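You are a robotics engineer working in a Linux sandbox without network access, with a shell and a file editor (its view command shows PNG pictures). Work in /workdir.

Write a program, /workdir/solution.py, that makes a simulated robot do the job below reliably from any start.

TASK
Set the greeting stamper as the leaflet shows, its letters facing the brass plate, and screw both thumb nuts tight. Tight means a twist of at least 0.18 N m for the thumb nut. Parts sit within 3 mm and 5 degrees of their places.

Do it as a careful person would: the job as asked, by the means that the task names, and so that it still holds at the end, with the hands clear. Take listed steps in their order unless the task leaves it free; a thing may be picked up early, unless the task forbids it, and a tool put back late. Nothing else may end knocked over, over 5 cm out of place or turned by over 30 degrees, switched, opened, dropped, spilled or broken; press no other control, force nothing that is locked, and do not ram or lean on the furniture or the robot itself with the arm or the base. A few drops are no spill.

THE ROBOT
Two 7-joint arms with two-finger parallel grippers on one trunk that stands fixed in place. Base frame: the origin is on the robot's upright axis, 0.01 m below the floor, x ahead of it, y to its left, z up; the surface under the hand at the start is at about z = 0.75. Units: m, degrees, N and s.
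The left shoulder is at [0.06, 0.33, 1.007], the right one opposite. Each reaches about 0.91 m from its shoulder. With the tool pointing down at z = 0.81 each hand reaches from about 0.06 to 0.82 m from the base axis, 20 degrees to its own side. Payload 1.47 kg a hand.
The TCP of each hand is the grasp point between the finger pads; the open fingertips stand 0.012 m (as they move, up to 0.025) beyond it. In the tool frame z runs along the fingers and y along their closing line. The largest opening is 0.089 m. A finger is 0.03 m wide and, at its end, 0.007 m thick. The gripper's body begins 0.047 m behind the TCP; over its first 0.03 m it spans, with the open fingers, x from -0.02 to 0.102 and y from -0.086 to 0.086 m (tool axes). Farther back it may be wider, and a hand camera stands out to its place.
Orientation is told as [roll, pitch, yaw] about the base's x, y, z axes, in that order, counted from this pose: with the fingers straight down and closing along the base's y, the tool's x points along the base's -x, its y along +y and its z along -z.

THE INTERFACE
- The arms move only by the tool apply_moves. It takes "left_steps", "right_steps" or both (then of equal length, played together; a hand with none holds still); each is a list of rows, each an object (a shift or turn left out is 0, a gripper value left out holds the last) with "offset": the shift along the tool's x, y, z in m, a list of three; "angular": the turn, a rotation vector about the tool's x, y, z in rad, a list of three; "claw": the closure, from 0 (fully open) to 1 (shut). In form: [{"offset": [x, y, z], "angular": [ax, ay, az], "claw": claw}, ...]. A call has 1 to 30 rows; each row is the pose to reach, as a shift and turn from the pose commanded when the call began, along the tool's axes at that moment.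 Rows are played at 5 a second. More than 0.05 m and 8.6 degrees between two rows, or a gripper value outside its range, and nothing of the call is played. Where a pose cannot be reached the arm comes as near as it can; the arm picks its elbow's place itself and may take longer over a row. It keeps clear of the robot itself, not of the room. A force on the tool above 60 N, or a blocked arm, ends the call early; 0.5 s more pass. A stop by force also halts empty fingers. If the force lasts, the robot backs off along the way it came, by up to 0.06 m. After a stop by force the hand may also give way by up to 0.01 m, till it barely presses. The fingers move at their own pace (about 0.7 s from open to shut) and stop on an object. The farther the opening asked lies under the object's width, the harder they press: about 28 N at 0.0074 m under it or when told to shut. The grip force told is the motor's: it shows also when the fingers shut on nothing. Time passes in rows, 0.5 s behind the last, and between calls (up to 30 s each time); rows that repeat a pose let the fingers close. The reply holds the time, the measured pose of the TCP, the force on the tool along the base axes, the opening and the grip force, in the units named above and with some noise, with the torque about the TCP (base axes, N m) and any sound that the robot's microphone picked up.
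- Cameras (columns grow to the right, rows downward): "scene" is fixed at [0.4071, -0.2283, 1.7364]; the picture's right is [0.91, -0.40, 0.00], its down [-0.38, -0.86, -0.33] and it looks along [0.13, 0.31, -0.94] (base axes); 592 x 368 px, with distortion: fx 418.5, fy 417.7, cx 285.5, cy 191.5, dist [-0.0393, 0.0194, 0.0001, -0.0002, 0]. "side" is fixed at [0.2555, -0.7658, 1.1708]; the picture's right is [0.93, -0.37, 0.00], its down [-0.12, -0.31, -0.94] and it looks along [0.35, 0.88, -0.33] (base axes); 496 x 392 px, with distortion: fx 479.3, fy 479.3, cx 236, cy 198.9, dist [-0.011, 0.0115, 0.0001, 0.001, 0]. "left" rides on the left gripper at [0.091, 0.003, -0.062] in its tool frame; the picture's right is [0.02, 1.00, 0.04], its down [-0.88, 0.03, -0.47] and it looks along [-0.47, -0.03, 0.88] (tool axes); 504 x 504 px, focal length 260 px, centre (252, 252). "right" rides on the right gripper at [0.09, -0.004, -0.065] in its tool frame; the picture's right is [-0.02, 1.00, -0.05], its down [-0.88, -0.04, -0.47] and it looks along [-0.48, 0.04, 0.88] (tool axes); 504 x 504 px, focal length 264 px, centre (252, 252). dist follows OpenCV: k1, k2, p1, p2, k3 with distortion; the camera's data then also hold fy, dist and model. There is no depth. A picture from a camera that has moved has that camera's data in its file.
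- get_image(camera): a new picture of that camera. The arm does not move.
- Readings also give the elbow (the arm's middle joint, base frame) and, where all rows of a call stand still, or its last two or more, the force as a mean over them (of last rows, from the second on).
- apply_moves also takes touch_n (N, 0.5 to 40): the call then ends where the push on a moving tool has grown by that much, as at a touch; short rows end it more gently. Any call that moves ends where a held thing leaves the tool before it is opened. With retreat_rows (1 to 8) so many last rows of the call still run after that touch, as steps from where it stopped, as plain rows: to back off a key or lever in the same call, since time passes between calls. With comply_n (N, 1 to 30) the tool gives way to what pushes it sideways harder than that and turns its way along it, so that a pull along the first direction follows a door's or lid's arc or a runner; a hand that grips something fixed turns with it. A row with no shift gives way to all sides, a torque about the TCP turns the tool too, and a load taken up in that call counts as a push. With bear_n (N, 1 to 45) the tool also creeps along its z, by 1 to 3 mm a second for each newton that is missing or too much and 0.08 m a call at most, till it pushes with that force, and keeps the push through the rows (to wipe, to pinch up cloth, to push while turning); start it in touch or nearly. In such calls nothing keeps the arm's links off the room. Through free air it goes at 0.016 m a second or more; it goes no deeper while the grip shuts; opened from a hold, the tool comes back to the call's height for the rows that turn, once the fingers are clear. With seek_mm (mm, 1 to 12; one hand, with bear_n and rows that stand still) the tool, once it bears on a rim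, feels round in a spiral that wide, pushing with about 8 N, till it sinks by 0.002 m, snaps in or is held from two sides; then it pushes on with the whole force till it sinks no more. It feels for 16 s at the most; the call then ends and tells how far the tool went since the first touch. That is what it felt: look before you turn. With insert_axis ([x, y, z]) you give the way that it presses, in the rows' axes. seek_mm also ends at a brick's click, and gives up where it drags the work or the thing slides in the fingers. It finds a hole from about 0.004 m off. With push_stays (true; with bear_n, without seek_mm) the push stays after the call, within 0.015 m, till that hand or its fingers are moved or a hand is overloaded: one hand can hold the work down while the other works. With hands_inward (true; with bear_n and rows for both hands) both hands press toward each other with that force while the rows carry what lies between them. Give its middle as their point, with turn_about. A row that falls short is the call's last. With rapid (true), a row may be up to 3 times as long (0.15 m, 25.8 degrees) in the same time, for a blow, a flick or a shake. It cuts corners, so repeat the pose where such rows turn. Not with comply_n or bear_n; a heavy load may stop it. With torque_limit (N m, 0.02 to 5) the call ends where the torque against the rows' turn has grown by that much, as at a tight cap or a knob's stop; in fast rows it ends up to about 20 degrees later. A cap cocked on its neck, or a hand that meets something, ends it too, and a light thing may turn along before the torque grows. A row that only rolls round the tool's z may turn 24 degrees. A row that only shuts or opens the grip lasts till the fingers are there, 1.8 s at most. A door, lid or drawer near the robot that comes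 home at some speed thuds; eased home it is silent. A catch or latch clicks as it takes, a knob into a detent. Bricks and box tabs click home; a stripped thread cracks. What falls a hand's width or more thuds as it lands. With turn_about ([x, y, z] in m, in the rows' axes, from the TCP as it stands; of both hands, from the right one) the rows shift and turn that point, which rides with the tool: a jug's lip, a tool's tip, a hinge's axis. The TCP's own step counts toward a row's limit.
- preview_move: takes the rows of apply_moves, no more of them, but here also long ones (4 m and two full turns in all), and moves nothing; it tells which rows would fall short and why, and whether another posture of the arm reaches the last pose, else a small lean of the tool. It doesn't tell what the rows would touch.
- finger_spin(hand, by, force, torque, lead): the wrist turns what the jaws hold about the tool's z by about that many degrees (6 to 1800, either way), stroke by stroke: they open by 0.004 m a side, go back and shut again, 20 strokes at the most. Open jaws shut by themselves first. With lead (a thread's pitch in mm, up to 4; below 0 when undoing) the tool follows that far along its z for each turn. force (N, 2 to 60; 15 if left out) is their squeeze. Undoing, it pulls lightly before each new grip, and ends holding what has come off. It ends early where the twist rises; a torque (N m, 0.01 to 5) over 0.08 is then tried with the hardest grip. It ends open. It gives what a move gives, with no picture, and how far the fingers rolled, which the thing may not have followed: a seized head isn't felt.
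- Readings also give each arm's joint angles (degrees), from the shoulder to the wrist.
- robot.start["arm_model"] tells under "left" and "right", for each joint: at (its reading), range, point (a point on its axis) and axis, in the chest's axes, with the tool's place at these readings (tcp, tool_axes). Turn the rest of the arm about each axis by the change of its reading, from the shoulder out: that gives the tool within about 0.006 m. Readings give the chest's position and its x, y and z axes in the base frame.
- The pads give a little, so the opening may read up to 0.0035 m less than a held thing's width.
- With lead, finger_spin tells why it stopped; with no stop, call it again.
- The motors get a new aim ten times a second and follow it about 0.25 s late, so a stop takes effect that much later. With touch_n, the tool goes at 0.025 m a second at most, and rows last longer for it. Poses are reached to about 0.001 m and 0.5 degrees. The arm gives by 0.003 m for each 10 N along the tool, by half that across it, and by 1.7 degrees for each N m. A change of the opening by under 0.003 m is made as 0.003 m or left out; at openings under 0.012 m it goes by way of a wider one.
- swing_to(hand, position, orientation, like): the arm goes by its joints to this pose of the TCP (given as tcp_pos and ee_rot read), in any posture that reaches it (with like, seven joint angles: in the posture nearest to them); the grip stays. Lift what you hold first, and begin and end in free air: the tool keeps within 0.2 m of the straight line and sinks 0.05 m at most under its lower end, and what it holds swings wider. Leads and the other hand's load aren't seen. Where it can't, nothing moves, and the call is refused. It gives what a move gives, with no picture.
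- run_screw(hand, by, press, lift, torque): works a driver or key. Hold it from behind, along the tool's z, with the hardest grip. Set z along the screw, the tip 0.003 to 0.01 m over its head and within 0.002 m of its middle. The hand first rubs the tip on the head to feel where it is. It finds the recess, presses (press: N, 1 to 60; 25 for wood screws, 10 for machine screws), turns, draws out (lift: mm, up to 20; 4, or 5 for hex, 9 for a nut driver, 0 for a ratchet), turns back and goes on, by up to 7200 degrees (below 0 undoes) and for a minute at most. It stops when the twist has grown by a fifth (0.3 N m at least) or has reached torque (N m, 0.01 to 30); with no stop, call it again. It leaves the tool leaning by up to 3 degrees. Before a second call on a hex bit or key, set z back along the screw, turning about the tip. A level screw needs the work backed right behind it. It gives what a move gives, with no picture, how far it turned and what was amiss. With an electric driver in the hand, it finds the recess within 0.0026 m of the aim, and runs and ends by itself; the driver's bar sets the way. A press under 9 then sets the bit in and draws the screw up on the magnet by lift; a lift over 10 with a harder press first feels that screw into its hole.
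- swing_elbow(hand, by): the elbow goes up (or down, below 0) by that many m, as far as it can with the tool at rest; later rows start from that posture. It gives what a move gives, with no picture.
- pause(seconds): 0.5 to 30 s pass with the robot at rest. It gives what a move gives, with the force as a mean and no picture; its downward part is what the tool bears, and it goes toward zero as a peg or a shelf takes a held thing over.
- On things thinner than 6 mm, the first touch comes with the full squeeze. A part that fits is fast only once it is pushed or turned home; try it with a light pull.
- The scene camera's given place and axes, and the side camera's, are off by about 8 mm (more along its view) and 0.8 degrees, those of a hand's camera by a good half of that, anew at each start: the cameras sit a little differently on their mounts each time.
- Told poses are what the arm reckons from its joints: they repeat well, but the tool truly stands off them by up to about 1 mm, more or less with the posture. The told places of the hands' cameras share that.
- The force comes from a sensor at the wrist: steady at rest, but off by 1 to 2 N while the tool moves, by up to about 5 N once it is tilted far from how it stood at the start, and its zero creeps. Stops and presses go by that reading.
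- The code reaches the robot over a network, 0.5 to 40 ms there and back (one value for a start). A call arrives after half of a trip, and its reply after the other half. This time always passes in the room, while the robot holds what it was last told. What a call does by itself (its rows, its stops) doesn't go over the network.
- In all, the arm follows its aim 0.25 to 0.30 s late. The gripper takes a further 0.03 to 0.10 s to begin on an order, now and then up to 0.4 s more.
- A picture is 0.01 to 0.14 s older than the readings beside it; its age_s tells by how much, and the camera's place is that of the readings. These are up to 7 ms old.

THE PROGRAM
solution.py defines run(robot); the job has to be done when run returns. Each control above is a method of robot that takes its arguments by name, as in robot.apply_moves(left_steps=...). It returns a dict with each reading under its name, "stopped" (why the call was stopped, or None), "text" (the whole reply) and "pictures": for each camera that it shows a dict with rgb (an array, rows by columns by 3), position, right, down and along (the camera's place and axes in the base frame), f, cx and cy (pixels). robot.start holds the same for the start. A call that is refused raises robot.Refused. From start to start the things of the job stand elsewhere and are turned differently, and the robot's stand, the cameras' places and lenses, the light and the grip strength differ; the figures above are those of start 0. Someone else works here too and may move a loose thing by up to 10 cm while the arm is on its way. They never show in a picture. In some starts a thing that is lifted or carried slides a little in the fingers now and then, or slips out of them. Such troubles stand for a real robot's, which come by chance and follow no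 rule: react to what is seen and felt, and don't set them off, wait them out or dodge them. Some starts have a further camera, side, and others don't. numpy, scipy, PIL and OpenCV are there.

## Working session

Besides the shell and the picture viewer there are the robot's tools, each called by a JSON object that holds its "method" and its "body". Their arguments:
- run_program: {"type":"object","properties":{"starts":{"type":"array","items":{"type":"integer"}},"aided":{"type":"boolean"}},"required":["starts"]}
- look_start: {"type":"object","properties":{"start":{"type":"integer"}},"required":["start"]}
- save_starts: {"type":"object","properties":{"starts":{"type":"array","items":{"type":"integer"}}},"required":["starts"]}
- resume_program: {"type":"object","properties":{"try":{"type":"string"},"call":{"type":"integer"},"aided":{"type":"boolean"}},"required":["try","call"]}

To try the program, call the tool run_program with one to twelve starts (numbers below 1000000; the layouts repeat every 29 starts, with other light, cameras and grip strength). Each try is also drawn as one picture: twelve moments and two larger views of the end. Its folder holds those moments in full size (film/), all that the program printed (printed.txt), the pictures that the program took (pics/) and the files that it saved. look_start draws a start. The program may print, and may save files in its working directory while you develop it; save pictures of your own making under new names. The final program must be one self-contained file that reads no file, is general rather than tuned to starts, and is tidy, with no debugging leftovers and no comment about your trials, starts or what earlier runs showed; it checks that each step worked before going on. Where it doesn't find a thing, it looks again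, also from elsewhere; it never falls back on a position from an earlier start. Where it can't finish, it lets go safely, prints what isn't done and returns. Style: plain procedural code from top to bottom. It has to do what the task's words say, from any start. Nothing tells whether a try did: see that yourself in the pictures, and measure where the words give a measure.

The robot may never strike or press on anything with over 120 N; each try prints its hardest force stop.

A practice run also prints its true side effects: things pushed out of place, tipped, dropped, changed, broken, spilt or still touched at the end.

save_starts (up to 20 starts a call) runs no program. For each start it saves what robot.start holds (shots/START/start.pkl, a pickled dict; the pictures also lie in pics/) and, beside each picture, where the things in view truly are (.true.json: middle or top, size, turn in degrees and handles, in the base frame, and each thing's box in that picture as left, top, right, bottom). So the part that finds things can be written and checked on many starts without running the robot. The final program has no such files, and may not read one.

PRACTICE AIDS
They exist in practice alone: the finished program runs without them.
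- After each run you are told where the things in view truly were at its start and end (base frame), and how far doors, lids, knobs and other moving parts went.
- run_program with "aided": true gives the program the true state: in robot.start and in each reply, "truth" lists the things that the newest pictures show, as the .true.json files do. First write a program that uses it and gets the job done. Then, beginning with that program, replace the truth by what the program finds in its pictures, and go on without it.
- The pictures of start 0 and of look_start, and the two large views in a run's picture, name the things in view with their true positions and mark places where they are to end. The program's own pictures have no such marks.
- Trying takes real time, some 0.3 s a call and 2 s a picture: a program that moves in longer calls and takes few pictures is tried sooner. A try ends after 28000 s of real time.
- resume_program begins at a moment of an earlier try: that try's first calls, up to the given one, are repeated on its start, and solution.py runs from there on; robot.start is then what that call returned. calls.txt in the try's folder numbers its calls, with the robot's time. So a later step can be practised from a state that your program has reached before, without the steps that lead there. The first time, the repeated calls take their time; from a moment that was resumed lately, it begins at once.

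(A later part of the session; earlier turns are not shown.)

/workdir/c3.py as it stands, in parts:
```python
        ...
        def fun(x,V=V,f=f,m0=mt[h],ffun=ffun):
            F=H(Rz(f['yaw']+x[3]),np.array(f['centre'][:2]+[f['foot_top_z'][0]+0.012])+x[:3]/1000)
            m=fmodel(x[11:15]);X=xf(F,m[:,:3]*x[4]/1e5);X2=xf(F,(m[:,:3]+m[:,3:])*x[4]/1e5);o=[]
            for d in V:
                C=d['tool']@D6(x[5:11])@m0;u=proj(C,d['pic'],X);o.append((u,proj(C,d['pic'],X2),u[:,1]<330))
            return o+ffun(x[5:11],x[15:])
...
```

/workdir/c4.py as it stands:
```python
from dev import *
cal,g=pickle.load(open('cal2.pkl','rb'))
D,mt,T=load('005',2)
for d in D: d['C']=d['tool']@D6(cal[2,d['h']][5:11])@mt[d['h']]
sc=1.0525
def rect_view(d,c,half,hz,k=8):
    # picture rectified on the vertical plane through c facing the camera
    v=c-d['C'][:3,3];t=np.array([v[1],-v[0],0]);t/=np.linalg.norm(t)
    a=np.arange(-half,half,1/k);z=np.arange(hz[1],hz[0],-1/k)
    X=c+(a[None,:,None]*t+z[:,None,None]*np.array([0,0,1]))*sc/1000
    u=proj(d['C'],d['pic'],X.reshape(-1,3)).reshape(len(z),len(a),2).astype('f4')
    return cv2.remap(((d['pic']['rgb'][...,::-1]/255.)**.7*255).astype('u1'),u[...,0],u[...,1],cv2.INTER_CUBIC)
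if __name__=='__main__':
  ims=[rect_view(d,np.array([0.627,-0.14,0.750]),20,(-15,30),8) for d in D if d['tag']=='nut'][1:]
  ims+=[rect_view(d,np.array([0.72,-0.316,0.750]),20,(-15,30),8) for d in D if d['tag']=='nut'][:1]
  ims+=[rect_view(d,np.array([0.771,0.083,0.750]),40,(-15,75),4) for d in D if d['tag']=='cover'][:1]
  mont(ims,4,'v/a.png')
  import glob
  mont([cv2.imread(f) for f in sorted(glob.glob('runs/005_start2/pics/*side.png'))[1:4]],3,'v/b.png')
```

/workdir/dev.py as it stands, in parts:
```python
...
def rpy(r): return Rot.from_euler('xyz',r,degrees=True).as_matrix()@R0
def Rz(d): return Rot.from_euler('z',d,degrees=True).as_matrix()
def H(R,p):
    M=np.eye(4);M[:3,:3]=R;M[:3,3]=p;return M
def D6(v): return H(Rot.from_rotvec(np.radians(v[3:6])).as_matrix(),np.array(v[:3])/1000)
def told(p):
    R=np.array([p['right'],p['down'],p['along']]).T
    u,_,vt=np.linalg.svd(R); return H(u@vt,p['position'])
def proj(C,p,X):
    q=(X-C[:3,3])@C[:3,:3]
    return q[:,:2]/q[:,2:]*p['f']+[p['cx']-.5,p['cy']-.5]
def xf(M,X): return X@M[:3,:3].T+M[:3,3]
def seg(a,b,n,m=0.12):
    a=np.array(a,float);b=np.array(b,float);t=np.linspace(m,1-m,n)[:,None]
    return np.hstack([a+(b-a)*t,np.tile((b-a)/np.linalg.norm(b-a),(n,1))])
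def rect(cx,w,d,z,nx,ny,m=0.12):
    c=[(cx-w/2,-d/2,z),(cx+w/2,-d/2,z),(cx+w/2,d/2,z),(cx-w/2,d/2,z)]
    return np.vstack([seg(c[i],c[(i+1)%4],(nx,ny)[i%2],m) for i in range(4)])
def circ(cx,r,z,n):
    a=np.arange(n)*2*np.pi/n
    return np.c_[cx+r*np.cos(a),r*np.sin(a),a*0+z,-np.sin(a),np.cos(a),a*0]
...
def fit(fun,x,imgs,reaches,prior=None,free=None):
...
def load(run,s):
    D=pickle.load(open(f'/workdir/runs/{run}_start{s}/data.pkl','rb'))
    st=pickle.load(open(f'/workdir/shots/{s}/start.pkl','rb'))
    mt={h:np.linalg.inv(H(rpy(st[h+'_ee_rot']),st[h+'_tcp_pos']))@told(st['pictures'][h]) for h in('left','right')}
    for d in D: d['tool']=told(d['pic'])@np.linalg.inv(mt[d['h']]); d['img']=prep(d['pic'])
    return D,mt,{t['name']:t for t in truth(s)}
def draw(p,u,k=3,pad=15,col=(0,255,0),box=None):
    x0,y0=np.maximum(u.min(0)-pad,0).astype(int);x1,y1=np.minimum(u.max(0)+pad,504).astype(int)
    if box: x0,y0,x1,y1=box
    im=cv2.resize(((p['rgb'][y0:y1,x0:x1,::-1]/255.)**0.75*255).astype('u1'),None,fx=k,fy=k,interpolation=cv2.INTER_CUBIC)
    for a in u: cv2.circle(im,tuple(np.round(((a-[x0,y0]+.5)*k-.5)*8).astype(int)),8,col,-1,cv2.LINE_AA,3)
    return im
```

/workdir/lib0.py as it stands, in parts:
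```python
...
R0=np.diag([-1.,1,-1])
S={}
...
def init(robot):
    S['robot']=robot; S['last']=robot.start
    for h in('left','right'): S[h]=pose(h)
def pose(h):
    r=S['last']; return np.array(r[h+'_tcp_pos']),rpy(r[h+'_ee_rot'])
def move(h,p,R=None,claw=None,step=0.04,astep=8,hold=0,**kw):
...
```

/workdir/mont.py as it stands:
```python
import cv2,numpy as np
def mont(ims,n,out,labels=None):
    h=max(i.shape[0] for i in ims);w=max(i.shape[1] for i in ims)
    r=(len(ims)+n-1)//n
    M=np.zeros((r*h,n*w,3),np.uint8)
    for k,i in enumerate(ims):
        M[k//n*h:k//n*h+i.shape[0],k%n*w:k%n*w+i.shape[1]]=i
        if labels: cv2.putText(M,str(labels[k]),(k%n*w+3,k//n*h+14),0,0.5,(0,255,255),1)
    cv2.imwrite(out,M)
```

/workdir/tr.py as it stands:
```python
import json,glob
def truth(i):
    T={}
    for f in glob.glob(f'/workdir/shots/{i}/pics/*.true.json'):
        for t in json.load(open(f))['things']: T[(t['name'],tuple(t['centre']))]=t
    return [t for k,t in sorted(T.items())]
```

View /workdir/v/a.png

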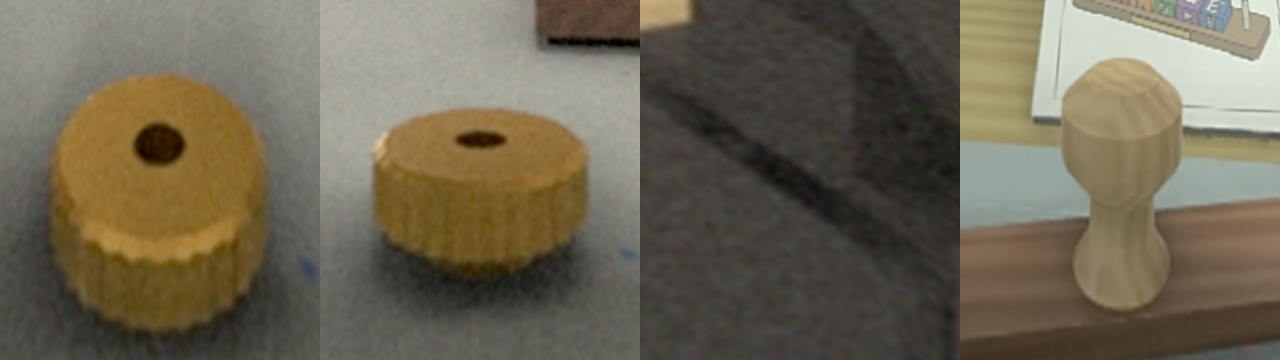

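View /workdir/v/b.png

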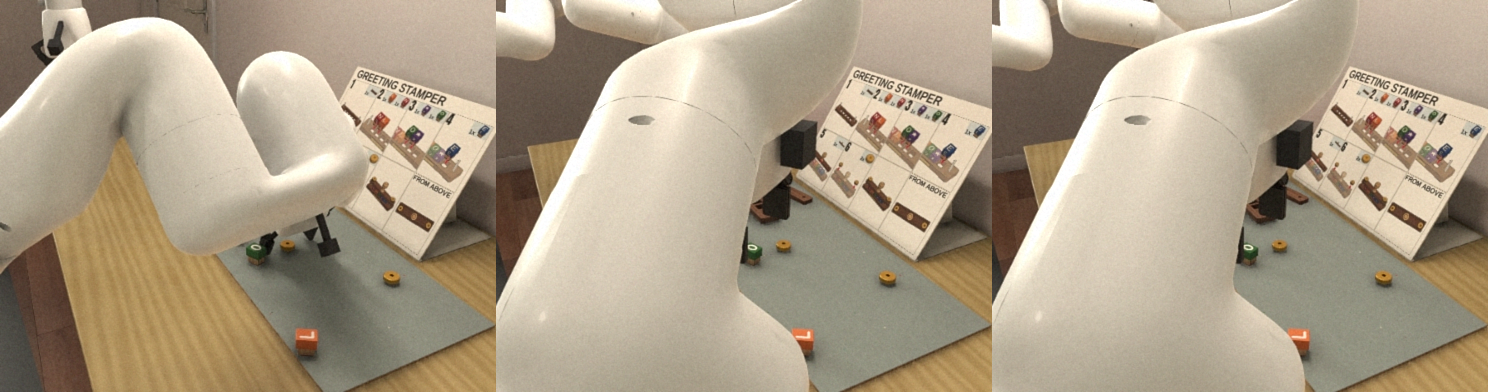

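```bash
cd /workdir; rm -f v/*.png; cat > c5.py <<'E'
from dev import *
L=[]
for s in range(40):
    st=pickle.load(open(f'shots/{s}/start.pkl','rb'))
    for cam in('side','scene'):
      p=st['pictures'].get(cam)
      if not p: continue
      for h in('left','right'):
        M=H(rpy(st[h+'_ee_rot']),st[h+'_tcp_pos']);C=told(p)
        u=proj(C,p,xf(M,np.array([[0,0,.02],[.1,0,-.05],[-.1,0,-.24],[0.1,0,-.24]])))
        if (u>0).all() and (u<p['rgb'].shape[1::-1]).all():
            v=M[:3,:3].T@(M[:3,3]+[0,0,.1]-C[:3,3]);L.append((abs(v[1])/np.linalg.norm(v),s,cam,h,M,C,p,v))
L.sort(key=lambda a:-a[0]);ims=[]
for q,s,cam,h,M,C,p,v in L[:3]:
    print(q,s,cam,h,v)
    x,z=np.meshgrid(np.arange(-160,160,.8),np.arange(-340,40,.8))
    u=proj(C,p,xf(M,np.c_[x.ravel(),0*x.ravel(),z.ravel()]/1000)).reshape(*x.shape,2).astype('f4')
    im=cv2.remap(p['rgb'][...,::-1].copy(),u[...,0],u[...,1],cv2.INTER_CUBIC)
    for a in range(-150,151,50):
        for b in range(-300,1,50): cv2.circle(im,(int((a+160)/.8),int((b+340)/.8)),2,(0,0,255),-1)
    ims.append(im)
mont(ims,3,'v/a.png')
E
python3 c5.py
cat > c6.py <<'E'
from c4 import *
def hit(o,X,solids):
    h=np.zeros(len(X),bool);d=X-o
    for kind,cx,a,b,z0,z1 in solids:
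        e=0.15
        with np.errstate(all='ignore'):
            t0=(np.array([cx-a+e,-b+e,z0+e])-o)/d;t1=(np.array([cx+a-e,b-e,z1-e])-o)/d
            lo=np.minimum(t0,t1).max(1);hi=np.maximum(t0,t1).min(1)
            if kind=='c':
                oo=o[:2]-[cx,0];A=(d[:,:2]**2).sum(1);B=d[:,:2]@oo;q=np.sqrt(B*B-A*(oo@oo-(a-e)**2))
                lo=np.maximum(lo,(-B-q)/A);hi=np.minimum(hi,(-B+q)/A)
        h|=(lo<hi)&(lo<1)
    return h
def vert(w,d,z0,z1,n): return np.vstack([seg((x*w/2,y*d/2,z0),(x*w/2,y*d/2,z1),n) for x in(1,-1) for y in(1,-1)])
def sil(o,cx,r,z0,z1,n):
    v=o[:2]-[cx,0];a=np.arctan2(v[1],v[0]);b=np.arccos(r/np.linalg.norm(v))
    return np.vstack([seg((cx+r*np.cos(t),r*np.sin(t),z0),(cx+r*np.cos(t),r*np.sin(t),z1),n) for t in(a+b,a-b)])
def block(g,o):
    return np.vstack([rect(0,g[0],g[1],30,8,8),rect(0,g[0],g[1],g[2],8,8),vert(g[0],g[1],g[2],30,6),vert(g[3],g[4],3,g[2],6),rect(0,g[3]-g[5],g[4]-g[5],g[6],6,6)]),[('b',0,g[0]/2,g[1]/2,g[2],30),('b',0,g[3]/2-1,g[4]/2-1,g[6],g[2])]
def frame(g,o):
    return np.vstack([rect(0,187.7,45.73,16,40,10)]+[rect((i-2)*24,18.72,22.65,16,6,6) for i in range(5)]+[sil(o,s*g[0],g[1],16,g[2],14) for s in(1,-1)]+[circ(s*g[0],g[3],g[2],10) for s in(1,-1)]),[]
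def cover(g,o):
    return np.vstack([rect(0,g[0],g[1],g[2],40,8,.15),rect(0,g[0],g[1],0,40,8,.15)]+[circ(s*g[3],g[4],g[2],12) for s in(1,-1)]+[sil(o,0,g[5],g[6]-9,g[6],8),circ(0,g[5],g[6],30),circ(0,g[7],g[8],20)]),[('b',0,g[0]/2,g[1]/2,0,g[2]),('c',0,g[5],g[5],g[6]-9,g[6]),('c',0,g[7],g[7],0,g[8])]
def nut(g,o):
    return np.vstack([circ(0,g[0],g[1],30),circ(0,g[0],g[2],30),sil(o,0,g[0],g[1],g[2],4),circ(0,g[3],13,14)]),[('c',0,g[0],g[0],g[1],g[2])]
ims=[]
for name,tag,mod,g0,c in(('blue type block','block',block,[22,28,16,18,22,1.5,0],None),('stamper frame','frame',frame,[76,3,50,2.3],None),('stamper cover','cover',cover,[188,30,10,76,3.5,14,50,9,56],None),('thumb nut','nut',nut,[13,3.5,12,3],[0.627,-0.14])):
    t=T[name];V=[d for d in D if d['tag']==tag];c=c or t['centre'][:2]
    def fun(x):
        F=H(Rz(t['yaw']+x[3])*sc/1000,np.array(c+[0.750])+x[:3]/1000);out=[]
        for d in V:
            o=xf(np.linalg.inv(F),d['C'][:3,3]);m,so=mod(x[4:],o)
            u=proj(d['C'],d['pic'],xf(F,m[:,:3]));out.append((u,proj(d['C'],d['pic'],xf(F,m[:,:3]+m[:,3:])),~hit(o,m[:,:3],so)&((u[:,1]<325)|(abs(u[:,0]-230)<80))))
        return out
    x,r,M=fit(fun,np.r_[0,0,0,0,g0],[d['img'] for d in V],[4,3],free=[0,1,2,3])
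    x,r,M=fit(fun,x,[d['img'] for d in V],[4,3,3,2,2,1.5])
    print(name,x[:4],x[4:],np.median(abs(r)))
    u,_,v=fun(x)[1];w=np.ptp(u[v],axis=0).max()+30;ims.append(draw(V[1]['pic'],u[v],400/w))
mont(ims,4,'v/b.png')
E
python3 c6.py
```

```text
0.9631098661660842 9 side left [-0.287  1.202  0.175]
0.9631049672980484 18 side right [-0.329 -1.208  0.074]
0.9531628154969536 34 side left [-0.389  1.293  0.129]
blue type block [-0.138 -0.274  0.085 -0.196] [21.512 27.599 14.753 18.019 22.025 -0.05   3.449] 0.20104617459158416
stamper frame [ 0.117 -0.285 -0.486  0.393] [77.975  3.21  50.171  1.968] 0.29747336641212657
stamper cover [-0.011 -0.299  0.47  -0.477] [187.63   27.876   9.55   77.758   3.209  14.907  49.599   8.941  55.646] 0.18955000668630156
thumb nut [ 0.004 -0.688 -0.2    0.033] [13.192  4.846 11.823  2.97 ] 0.26241373955327246
```

View /workdir/v/a.png

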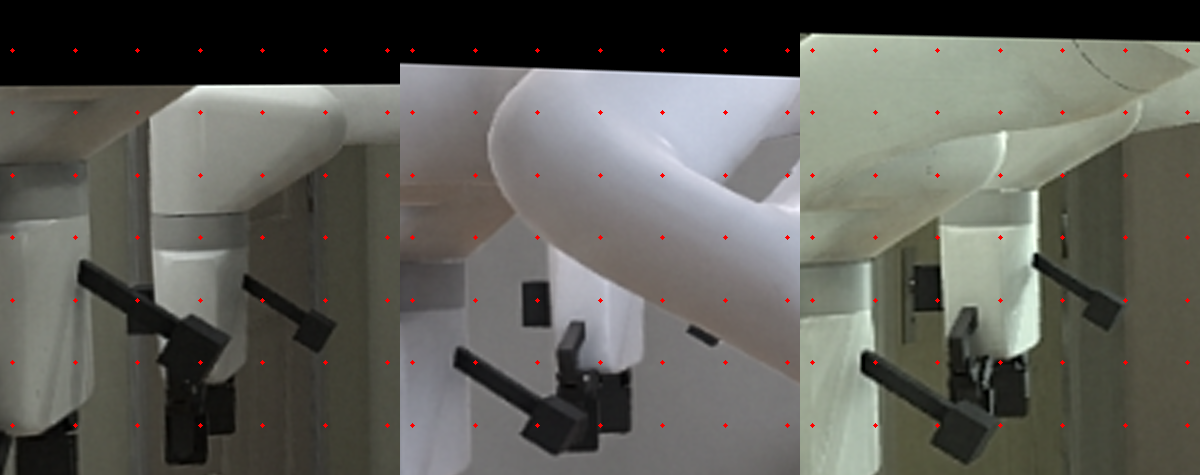

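View /workdir/v/b.png

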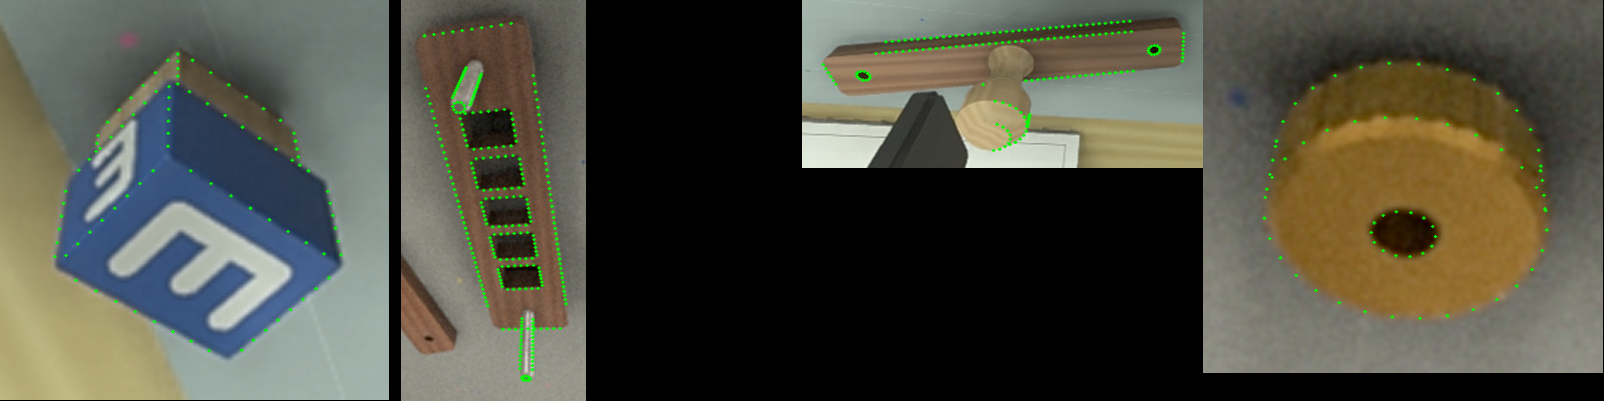

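```bash
cd /workdir
cat lib0.py > solution.py; cat >> solution.py <<'E'
def run(robot):
    init(robot)
    h='left'
    def rep(tag,p,R):
        q,Q=pose(h); r=S['last']
        print(tag,np.round((q-p)*1000,1),np.round(np.degrees(Rot.from_matrix(Q@R.T).as_rotvec()),1),[round(a) for a in r[h+'_joint angles']],r[h+'_force'],r['clock'])
    move('right',[0.35,-0.45,1.0],Rz(-60)@R0)
    for y,p in((100,[0.65,0.1,0.9]),(200,[0.70,0.1,0.9]),(300,[0.6,0.1,0.9])):
        p=np.array(p);R=Rz(y)@R0
        move(h,p,R); rep('far',p,R)
        S['last']=robot.pause(seconds=0.5); rep('pause',p,R)
        S['last']=robot.swing_elbow(hand=h,by=0.2); rep('elbow',p,R)
        for k in range(2):
            S[h]=pose(h); move(h,p,R,hold=1); rep(' fix',p,R)
        for k in range(3):
            p=p-[0,0,0.008]; move(h,S[h][0]-[0,0,0.008],step=0.002,touch_n=3); rep('  down',p,R)
        for k in range(2):
            p=p+[0.0003,0,0]; move(h,S[h][0]+[0.0003,0,0]); rep('  side',p,R)
E
```

```text
(no output)
```

{"method": "run_program", "body": {"starts": [2], "aided": true}}

```text
start 2: the program ran to its end; ended at 43 s after 31 calls; force stops 0; side effects: none; picture: runs/006_start2/film.png
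truly, at the start (base frame, m): stamper frame middle [0.674, 0.053, 0.776], turned 84.0 degrees; red type block middle [0.619, 0.148, 0.766], turned 133.0 degrees; orange type block middle [0.496, -0.372, 0.766], turned 53.0 degrees; green type block middle [0.555, -0.145, 0.766], turned -158.0 degrees; purple type block middle [0.56, -0.068, 0.766], turned -129.0 degrees; blue type block middle [0.545, 0.119, 0.766], turned -152.0 degrees; stamper cover middle [0.771, 0.083, 0.78], turned 98.0 degrees; thumb nut middle [0.627, -0.14, 0.757], turned 12.0 degrees; thumb nut middle [0.72, -0.316, 0.757], turned -153.0 degrees; stamper parts board middle [0.659, -0.072, 0.747], turned -95.0 degrees
truly, at the end (base frame, m): stamper frame middle [0.674, 0.053, 0.776], turned 84.0 degrees; red type block middle [0.619, 0.148, 0.766], turned 133.0 degrees; orange type block middle [0.496, -0.372, 0.766], turned 53.0 degrees; green type block middle [0.555, -0.145, 0.766], turned -158.0 degrees; purple type block middle [0.56, -0.068, 0.766], turned -129.0 degrees; blue type block middle [0.545, 0.119, 0.766], turned -152.0 degrees; stamper cover middle [0.771, 0.083, 0.78], turned 98.0 degrees; thumb nut middle [0.627, -0.14, 0.757], turned 12.0 degrees; thumb nut middle [0.72, -0.316, 0.757], turned -153.0 degrees; stamper parts board middle [0.659, -0.072, 0.747], turned -95.0 degrees; stamper leaflet middle [0.926, -0.095, 0.877], turned -95.0 degrees; painted t-shirt middle [0.666, 0.5, 0.776], its own corners (two of the hem, then the upper outer ends) [[0.746, 0.498, 0.746], [0.673, 0.496, 0.746], [0.626, 0.603, 0.745], [0.714, 0.419, 0.745]], the middle of its top edge [0.585, 0.53, 0.749], 20% lying open
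0.3 -0.4 -0.1] [ 0.2 -0.3  0.2] [36, 37, -20, 78, 13, 67, -65] [0.1, -0.2, -0.3] 8.4
 fix [-0.2  0.3 -0.2] [0.2 0.4 0.2] [35, 37, -20, 78, 13, 68, -66] [-0.3, -0.6, -0.3] 9.4
  down [-0.2  0.6 -0.1] [0.2 0.4 0.2] [35, 38, -20, 78, 13, 67, -66] [-0.3, -0.3, -0.2] 10.9
  down [-0.4  0.4  0.1] [0.2 0.4 0.2] [35, 38, -19, 79, 13, 66, -66] [0.1, -0.1, -0.3] 12.5
  down [0.3 0.1 0.1] [0.2 0.4 0.2] [35, 39, -19, 79, 13, 65, -66] [-0.2, -0.3, -0.2] 14.1
  side [0.  0.1 0.4] [0.2 0.4 0.2] [35, 39, -19, 79, 13, 65, -66] [-0.2, -0.3, -0.3] 14.9
  side [-0.3  0.1  0.3] [0.2 0.4 0.2] [35, 39, -19, 79, 13, 65, -66] [-0.2, -0.2, -0.2] 15.7
far [0.  0.2 0.2] [-0.1  0.2  0.1] [36, 52, -32, 56, 25, 78, 29] [-0.2, -0.1, -0.3] 18.8
pause [-0.3  0.1  0. ] [-0.1  0.2 -0.1] [36, 52, -32, 56, 25, 78, 29] [-0.2, -0.1, -0.3] 19.9
elbow [-0.3 -0.1 -0.1] [-0.1  0.2 -0.1] [33, 51, -25, 56, 20, 77, 31] [-0.2, -0.1, -0.3] 20.9
 fix [-0.2  0.  -0.1] [-0.1  0.2 -0.1] [33, 51, -25, 56, 20, 77, 31] [-0.1, -0.2, -0.3] 21.9
 fix [ 0.3  0.4 -0.2] [ 0.3 -0.1  0.4] [33, 51, -26, 57, 20, 76, 32] [-0.2, -0.5, -0.7] 22.8
  down [0.5 0.3 0. ] [ 0.3 -0.1  0.4] [33, 51, -25, 58, 20, 75, 32] [0.2, -0.1, -0.3] 24.4
  down [0.3 0.3 0.2] [ 0.3 -0.1  0.4] [33, 51, -25, 59, 20, 74, 32] [-0.2, -0.7, -0.3] 26.0
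  down [0.2 0.5 0. ] [ 0.3 -0.1  0.4] [33, 51, -25, 60, 20, 73, 32] [-0.2, -0.5, -0.7] 27.6
  side [0.  0.5 0.2] [ 0.3 -0.1  0.4] [33, 51, -25, 60, 20, 73, 32] [-0.1, -0.3, -0.6] 28.3
  side [-0.3  0.5  0.2] [ 0.3 -0.1  0.4] [33, 51, -25, 60, 20, 73, 32] [-0.2, -0.4, -0.6] 29.1
far [0.  0.3 0. ] [ 0.2 -0.2  0.2] [59, 34, -46, 93, 26, 64, 127] [-0.4, -0.2, -0.3] 32.3
pause [-0.2 -0.1 -0.2] [ 0.2 -0.2  0.3] [59, 34, -46, 93, 26, 64, 127] [-0.5, -0.4, -0.5] 33.3
elbow [ 0.  -0.1  0. ] [ 0.2 -0.2  0.2] [38, 27, -18, 94, 9, 61, 138] [-0.1, -0.2, -0.1] 34.6
 fix [-0.1  0.  -0.2] [-0.1  0.2  0.3] [38, 27, -18, 93, 9, 61, 137] [-0.1, -0.5, -0.2] 35.5
 fix [ 0.1 -0.3 -0.1] [ 0.2 -0.2 -0.3] [38, 27, -18, 94, 9, 61, 137] [-0.3, -0.3, -0.5] 36.5
  down [ 0.3 -0.2  0. ] [ 0.2 -0.2 -0.3] [38, 27, -18, 94, 9, 60, 137] [-0.2, -0.3, 0.0] 38.1
  down [ 0.5 -0.1 -0.5] [ 0.2 -0.2 -0.2] [38, 28, -18, 95, 9, 59, 137] [-0.1, -0.5, -0.6] 39.7
  down [ 0.2  0.  -0.4] [ 0.2 -0.2 -0.3] [38, 28, -18, 95, 10, 58, 137] [-0.2, -0.4, -0.3] 41.2
  side [-0.1  0.   0. ] [ 0.2 -0.2 -0.3] [38, 28, -18, 95, 10, 58, 137] [-0.3, -0.5, -0.3] 42.0
  side [ 1.   0.1 -0.1] [ 0.2 -0.2 -0.2] [38, 29, -18, 95, 10, 58, 137] [-0.1, -0.5, -0.1] 42.8
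```

```bash
cd /workdir; cat runs/006_start2/printed.txt | head -22
```

```text
far [0.7 0.5 0.5] [-0.2  0.2 -0.1] [41, 39, -29, 78, 19, 68, -69] [0.3, -0.2, -0.1] 5.4
pause [-0.2  0.3 -0.1] [-0.2  0.1 -0.3] [41, 39, -29, 78, 19, 68, -70] [-0.2, -0.1, -0.4] 6.4
elbow [-0.2  0.2  0. ] [-0.2  0.1 -0.3] [35, 37, -20, 78, 13, 67, -66] [0.0, -0.2, -0.5] 7.4
 fix [ 0.3 -0.4 -0.1] [ 0.2 -0.3  0.2] [36, 37, -20, 78, 13, 67, -65] [0.1, -0.2, -0.3] 8.4
 fix [-0.2  0.3 -0.2] [0.2 0.4 0.2] [35, 37, -20, 78, 13, 68, -66] [-0.3, -0.6, -0.3] 9.4
  down [-0.2  0.6 -0.1] [0.2 0.4 0.2] [35, 38, -20, 78, 13, 67, -66] [-0.3, -0.3, -0.2] 10.9
  down [-0.4  0.4  0.1] [0.2 0.4 0.2] [35, 38, -19, 79, 13, 66, -66] [0.1, -0.1, -0.3] 12.5
  down [0.3 0.1 0.1] [0.2 0.4 0.2] [35, 39, -19, 79, 13, 65, -66] [-0.2, -0.3, -0.2] 14.1
  side [0.  0.1 0.4] [0.2 0.4 0.2] [35, 39, -19, 79, 13, 65, -66] [-0.2, -0.3, -0.3] 14.9
  side [-0.3  0.1  0.3] [0.2 0.4 0.2] [35, 39, -19, 79, 13, 65, -66] [-0.2, -0.2, -0.2] 15.7
far [0.  0.2 0.2] [-0.1  0.2  0.1] [36, 52, -32, 56, 25, 78, 29] [-0.2, -0.1, -0.3] 18.8
pause [-0.3  0.1  0. ] [-0.1  0.2 -0.1] [36, 52, -32, 56, 25, 78, 29] [-0.2, -0.1, -0.3] 19.9
elbow [-0.3 -0.1 -0.1] [-0.1  0.2 -0.1] [33, 51, -25, 56, 20, 77, 31] [-0.2, -0.1, -0.3] 20.9
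 fix [-0.2  0.  -0.1] [-0.1  0.2 -0.1] [33, 51, -25, 56, 20, 77, 31] [-0.1, -0.2, -0.3] 21.9
 fix [ 0.3  0.4 -0.2] [ 0.3 -0.1  0.4] [33, 51, -26, 57, 20, 76, 32] [-0.2, -0.5, -0.7] 22.8
  down [0.5 0.3 0. ] [ 0.3 -0.1  0.4] [33, 51, -25, 58, 20, 75, 32] [0.2, -0.1, -0.3] 24.4
  down [0.3 0.3 0.2] [ 0.3 -0.1  0.4] [33, 51, -25, 59, 20, 74, 32] [-0.2, -0.7, -0.3] 26.0
  down [0.2 0.5 0. ] [ 0.3 -0.1  0.4] [33, 51, -25, 60, 20, 73, 32] [-0.2, -0.5, -0.7] 27.6
  side [0.  0.5 0.2] [ 0.3 -0.1  0.4] [33, 51, -25, 60, 20, 73, 32] [-0.1, -0.3, -0.6] 28.3
  side [-0.3  0.5  0.2] [ 0.3 -0.1  0.4] [33, 51, -25, 60, 20, 73, 32] [-0.2, -0.4, -0.6] 29.1
far [0.  0.3 0. ] [ 0.2 -0.2  0.2] [59, 34, -46, 93, 26, 64, 127] [-0.4, -0.2, -0.3] 32.3
pause [-0.2 -0.1 -0.2] [ 0.2 -0.2  0.3] [59, 34, -46, 93, 26, 64, 127] [-0.5, -0.4, -0.5] 33.3
```

```bash
cd /workdir; rm -f v/*.png; cat > c7.py <<'E'
from dev import *
pl=np.full((640,900,3),255,'u1')
cols=dict(red=(0,0,255),orange=(0,140,255),green=(0,160,0),blue=(255,0,0),purple=(200,0,160),thumb=(0,210,210),frame=(30,60,100),table=(180,180,255),knob=(120,120,120))
def samp(p,C,X):
    u=proj(C,p,X);ok=(u>2).all(1)&(u<501).all(1)&((u[:,1]<310)|(abs(u[:,0]-252)<60)&(u[:,1]<460))
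    u=u[ok].round().astype(int);return cv2.blur(p['rgb'],(3,3))[u[:,1],u[:,0]].astype(float)
st={k:[] for k in cols};lf=[];B=[]
for s in (1,2,6,8,13,17,25,28):
    D,mt,T=load('004',s);cal,g=pickle.load(open('cal2.pkl','rb'))
    for h in('left','right'):
        V=[d for d in D if d['h']==h and d['tag']!='claw']
        for d in V:d['C']=d['tool']@D6(cal[s,h][5:11])@mt[h]
        def get(t,L): return np.vstack([samp(d['pic'],d['C'],xf(H(Rz(t['yaw']),t['centre'][:2]+[t['foot_top_z'][0]]),np.array(L,float)*T['stamper frame']['size'][0]/188)) for d in V])
        b=T['stamper parts board'];W=np.median(get(b,[(x,y,6) for x in range(-300,301,30) for y in range(-120,121,30)]),0);B.append(W)
        for t in truth(s):
            n=t['name'].split()[0]
            if 'block' in t['name']: c=get(t,[(9,12,30),(-9,-12,30),(9,-12,30),(-9,12,30),(9,0,20),(-9,0,20)])
            elif n=='thumb': c=get(t,[(8,0,13),(-8,0,13),(0,8,13),(0,-8,13)])
            elif 'frame' in t['name']: n='frame';c=get(t,[(0,17,15),(50,-17,15)])
            elif 'cover' in t['name']: n='knob';c=get(t,[(0,0,50)])
            elif 'board' in t['name']: n='table';c=get(t,[(x,-200,0) for x in range(-200,201,100)])
            else: continue
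            c=c/W*100
            hsv=cv2.cvtColor(c[None].astype('f4'),cv2.COLOR_RGB2HSV)[0] if len(c) else []
            for a in hsv: cv2.circle(pl,(int(((a[0]+60)%360)**.5*47 if 0 else np.interp((a[0]+60)%360,[0,40,130,360],[0,60,600,900])),int(630-a[1]*620)),1,cols[n],-1)
            if len(c): st[n].append(np.median(np.c_[(hsv[:,0]+60)%360-60,hsv[:,1:]],0))
        if h=='right':
            d=V[-1];t=[t for t in d['r']['truth'] if 'leaf' in t['name']][0]
            a,v=np.meshgrid(np.arange(-230,230,1.4),np.arange(180,-180,-1.4))
            X=xf(H(Rz(t['yaw']),t['centre']),np.c_[a.ravel(),v.ravel()*.574,v.ravel()*.819]/1000)
            u=proj(d['C'],d['pic'],X).reshape(*a.shape,2).astype('f4');lf.append(cv2.remap(d['pic']['rgb'][...,::-1].copy(),u[...,0],u[...,1],cv2.INTER_LINEAR))
for hh in (-20,0,10,20,30,40,50,60,120,180,240,280):
    x=int(np.interp(hh+60,[0,40,130,360],[0,60,600,900]));cv2.putText(pl,str(hh),(x-8,636),0,.4,0)
for q in range(1,10): cv2.putText(pl,str(q/10),(0,int(630-q*62)),0,.4,0)
cv2.imwrite('v/a.png',pl);mont(lf,4,'v/b.png')
for k,v in st.items(): print(k,np.min(v,0),np.median(v,0),np.max(v,0))
print(np.array(B).astype(int).tolist())
E
python3 c7.py
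```

```text
red [ -6.581   0.194 110.305] [ -0.195   0.626 126.669] [113.583   0.692 139.231]
orange [ 16.286   0.029 116.807] [ 20.064   0.654 152.77 ] [ 28.117   0.816 176.106]
green [112.215   0.278  55.607] [120.789   0.346  80.786] [128.984   0.387 106.729]
blue [222.196   0.399  70.089] [223.749   0.541 110.191] [226.904   0.602 136.134]
purple [-49.124   0.332  68.78 ] [267.493   0.447 101.623] [271.327   0.494 146.099]
thumb [35.631  0.013 84.034] [ 39.686   0.679 133.333] [205.918   0.785 156.198]
frame [17.124  0.34  64.539] [20.515  0.409 78.131] [24.484  0.442 85.714]
table [ 19.389   0.306 117.143] [ 32.4     0.412 143.376] [ 44.729   0.546 168.056]
knob [ 27.21    0.358 142.748] [ 31.185   0.408 165.288] [ 34.078   0.447 183.333]
[[102, 107, 102], [111, 115, 110], [121, 131, 122], [117, 112, 101], [113, 115, 100], [108, 104, 91], [140, 152, 154], [120, 129, 137], [114, 110, 110], [126, 131, 119], [112, 108, 104], [115, 117, 113], [108, 116, 103], [141, 132, 119], [131, 119, 112], [130, 132, 124]]
```

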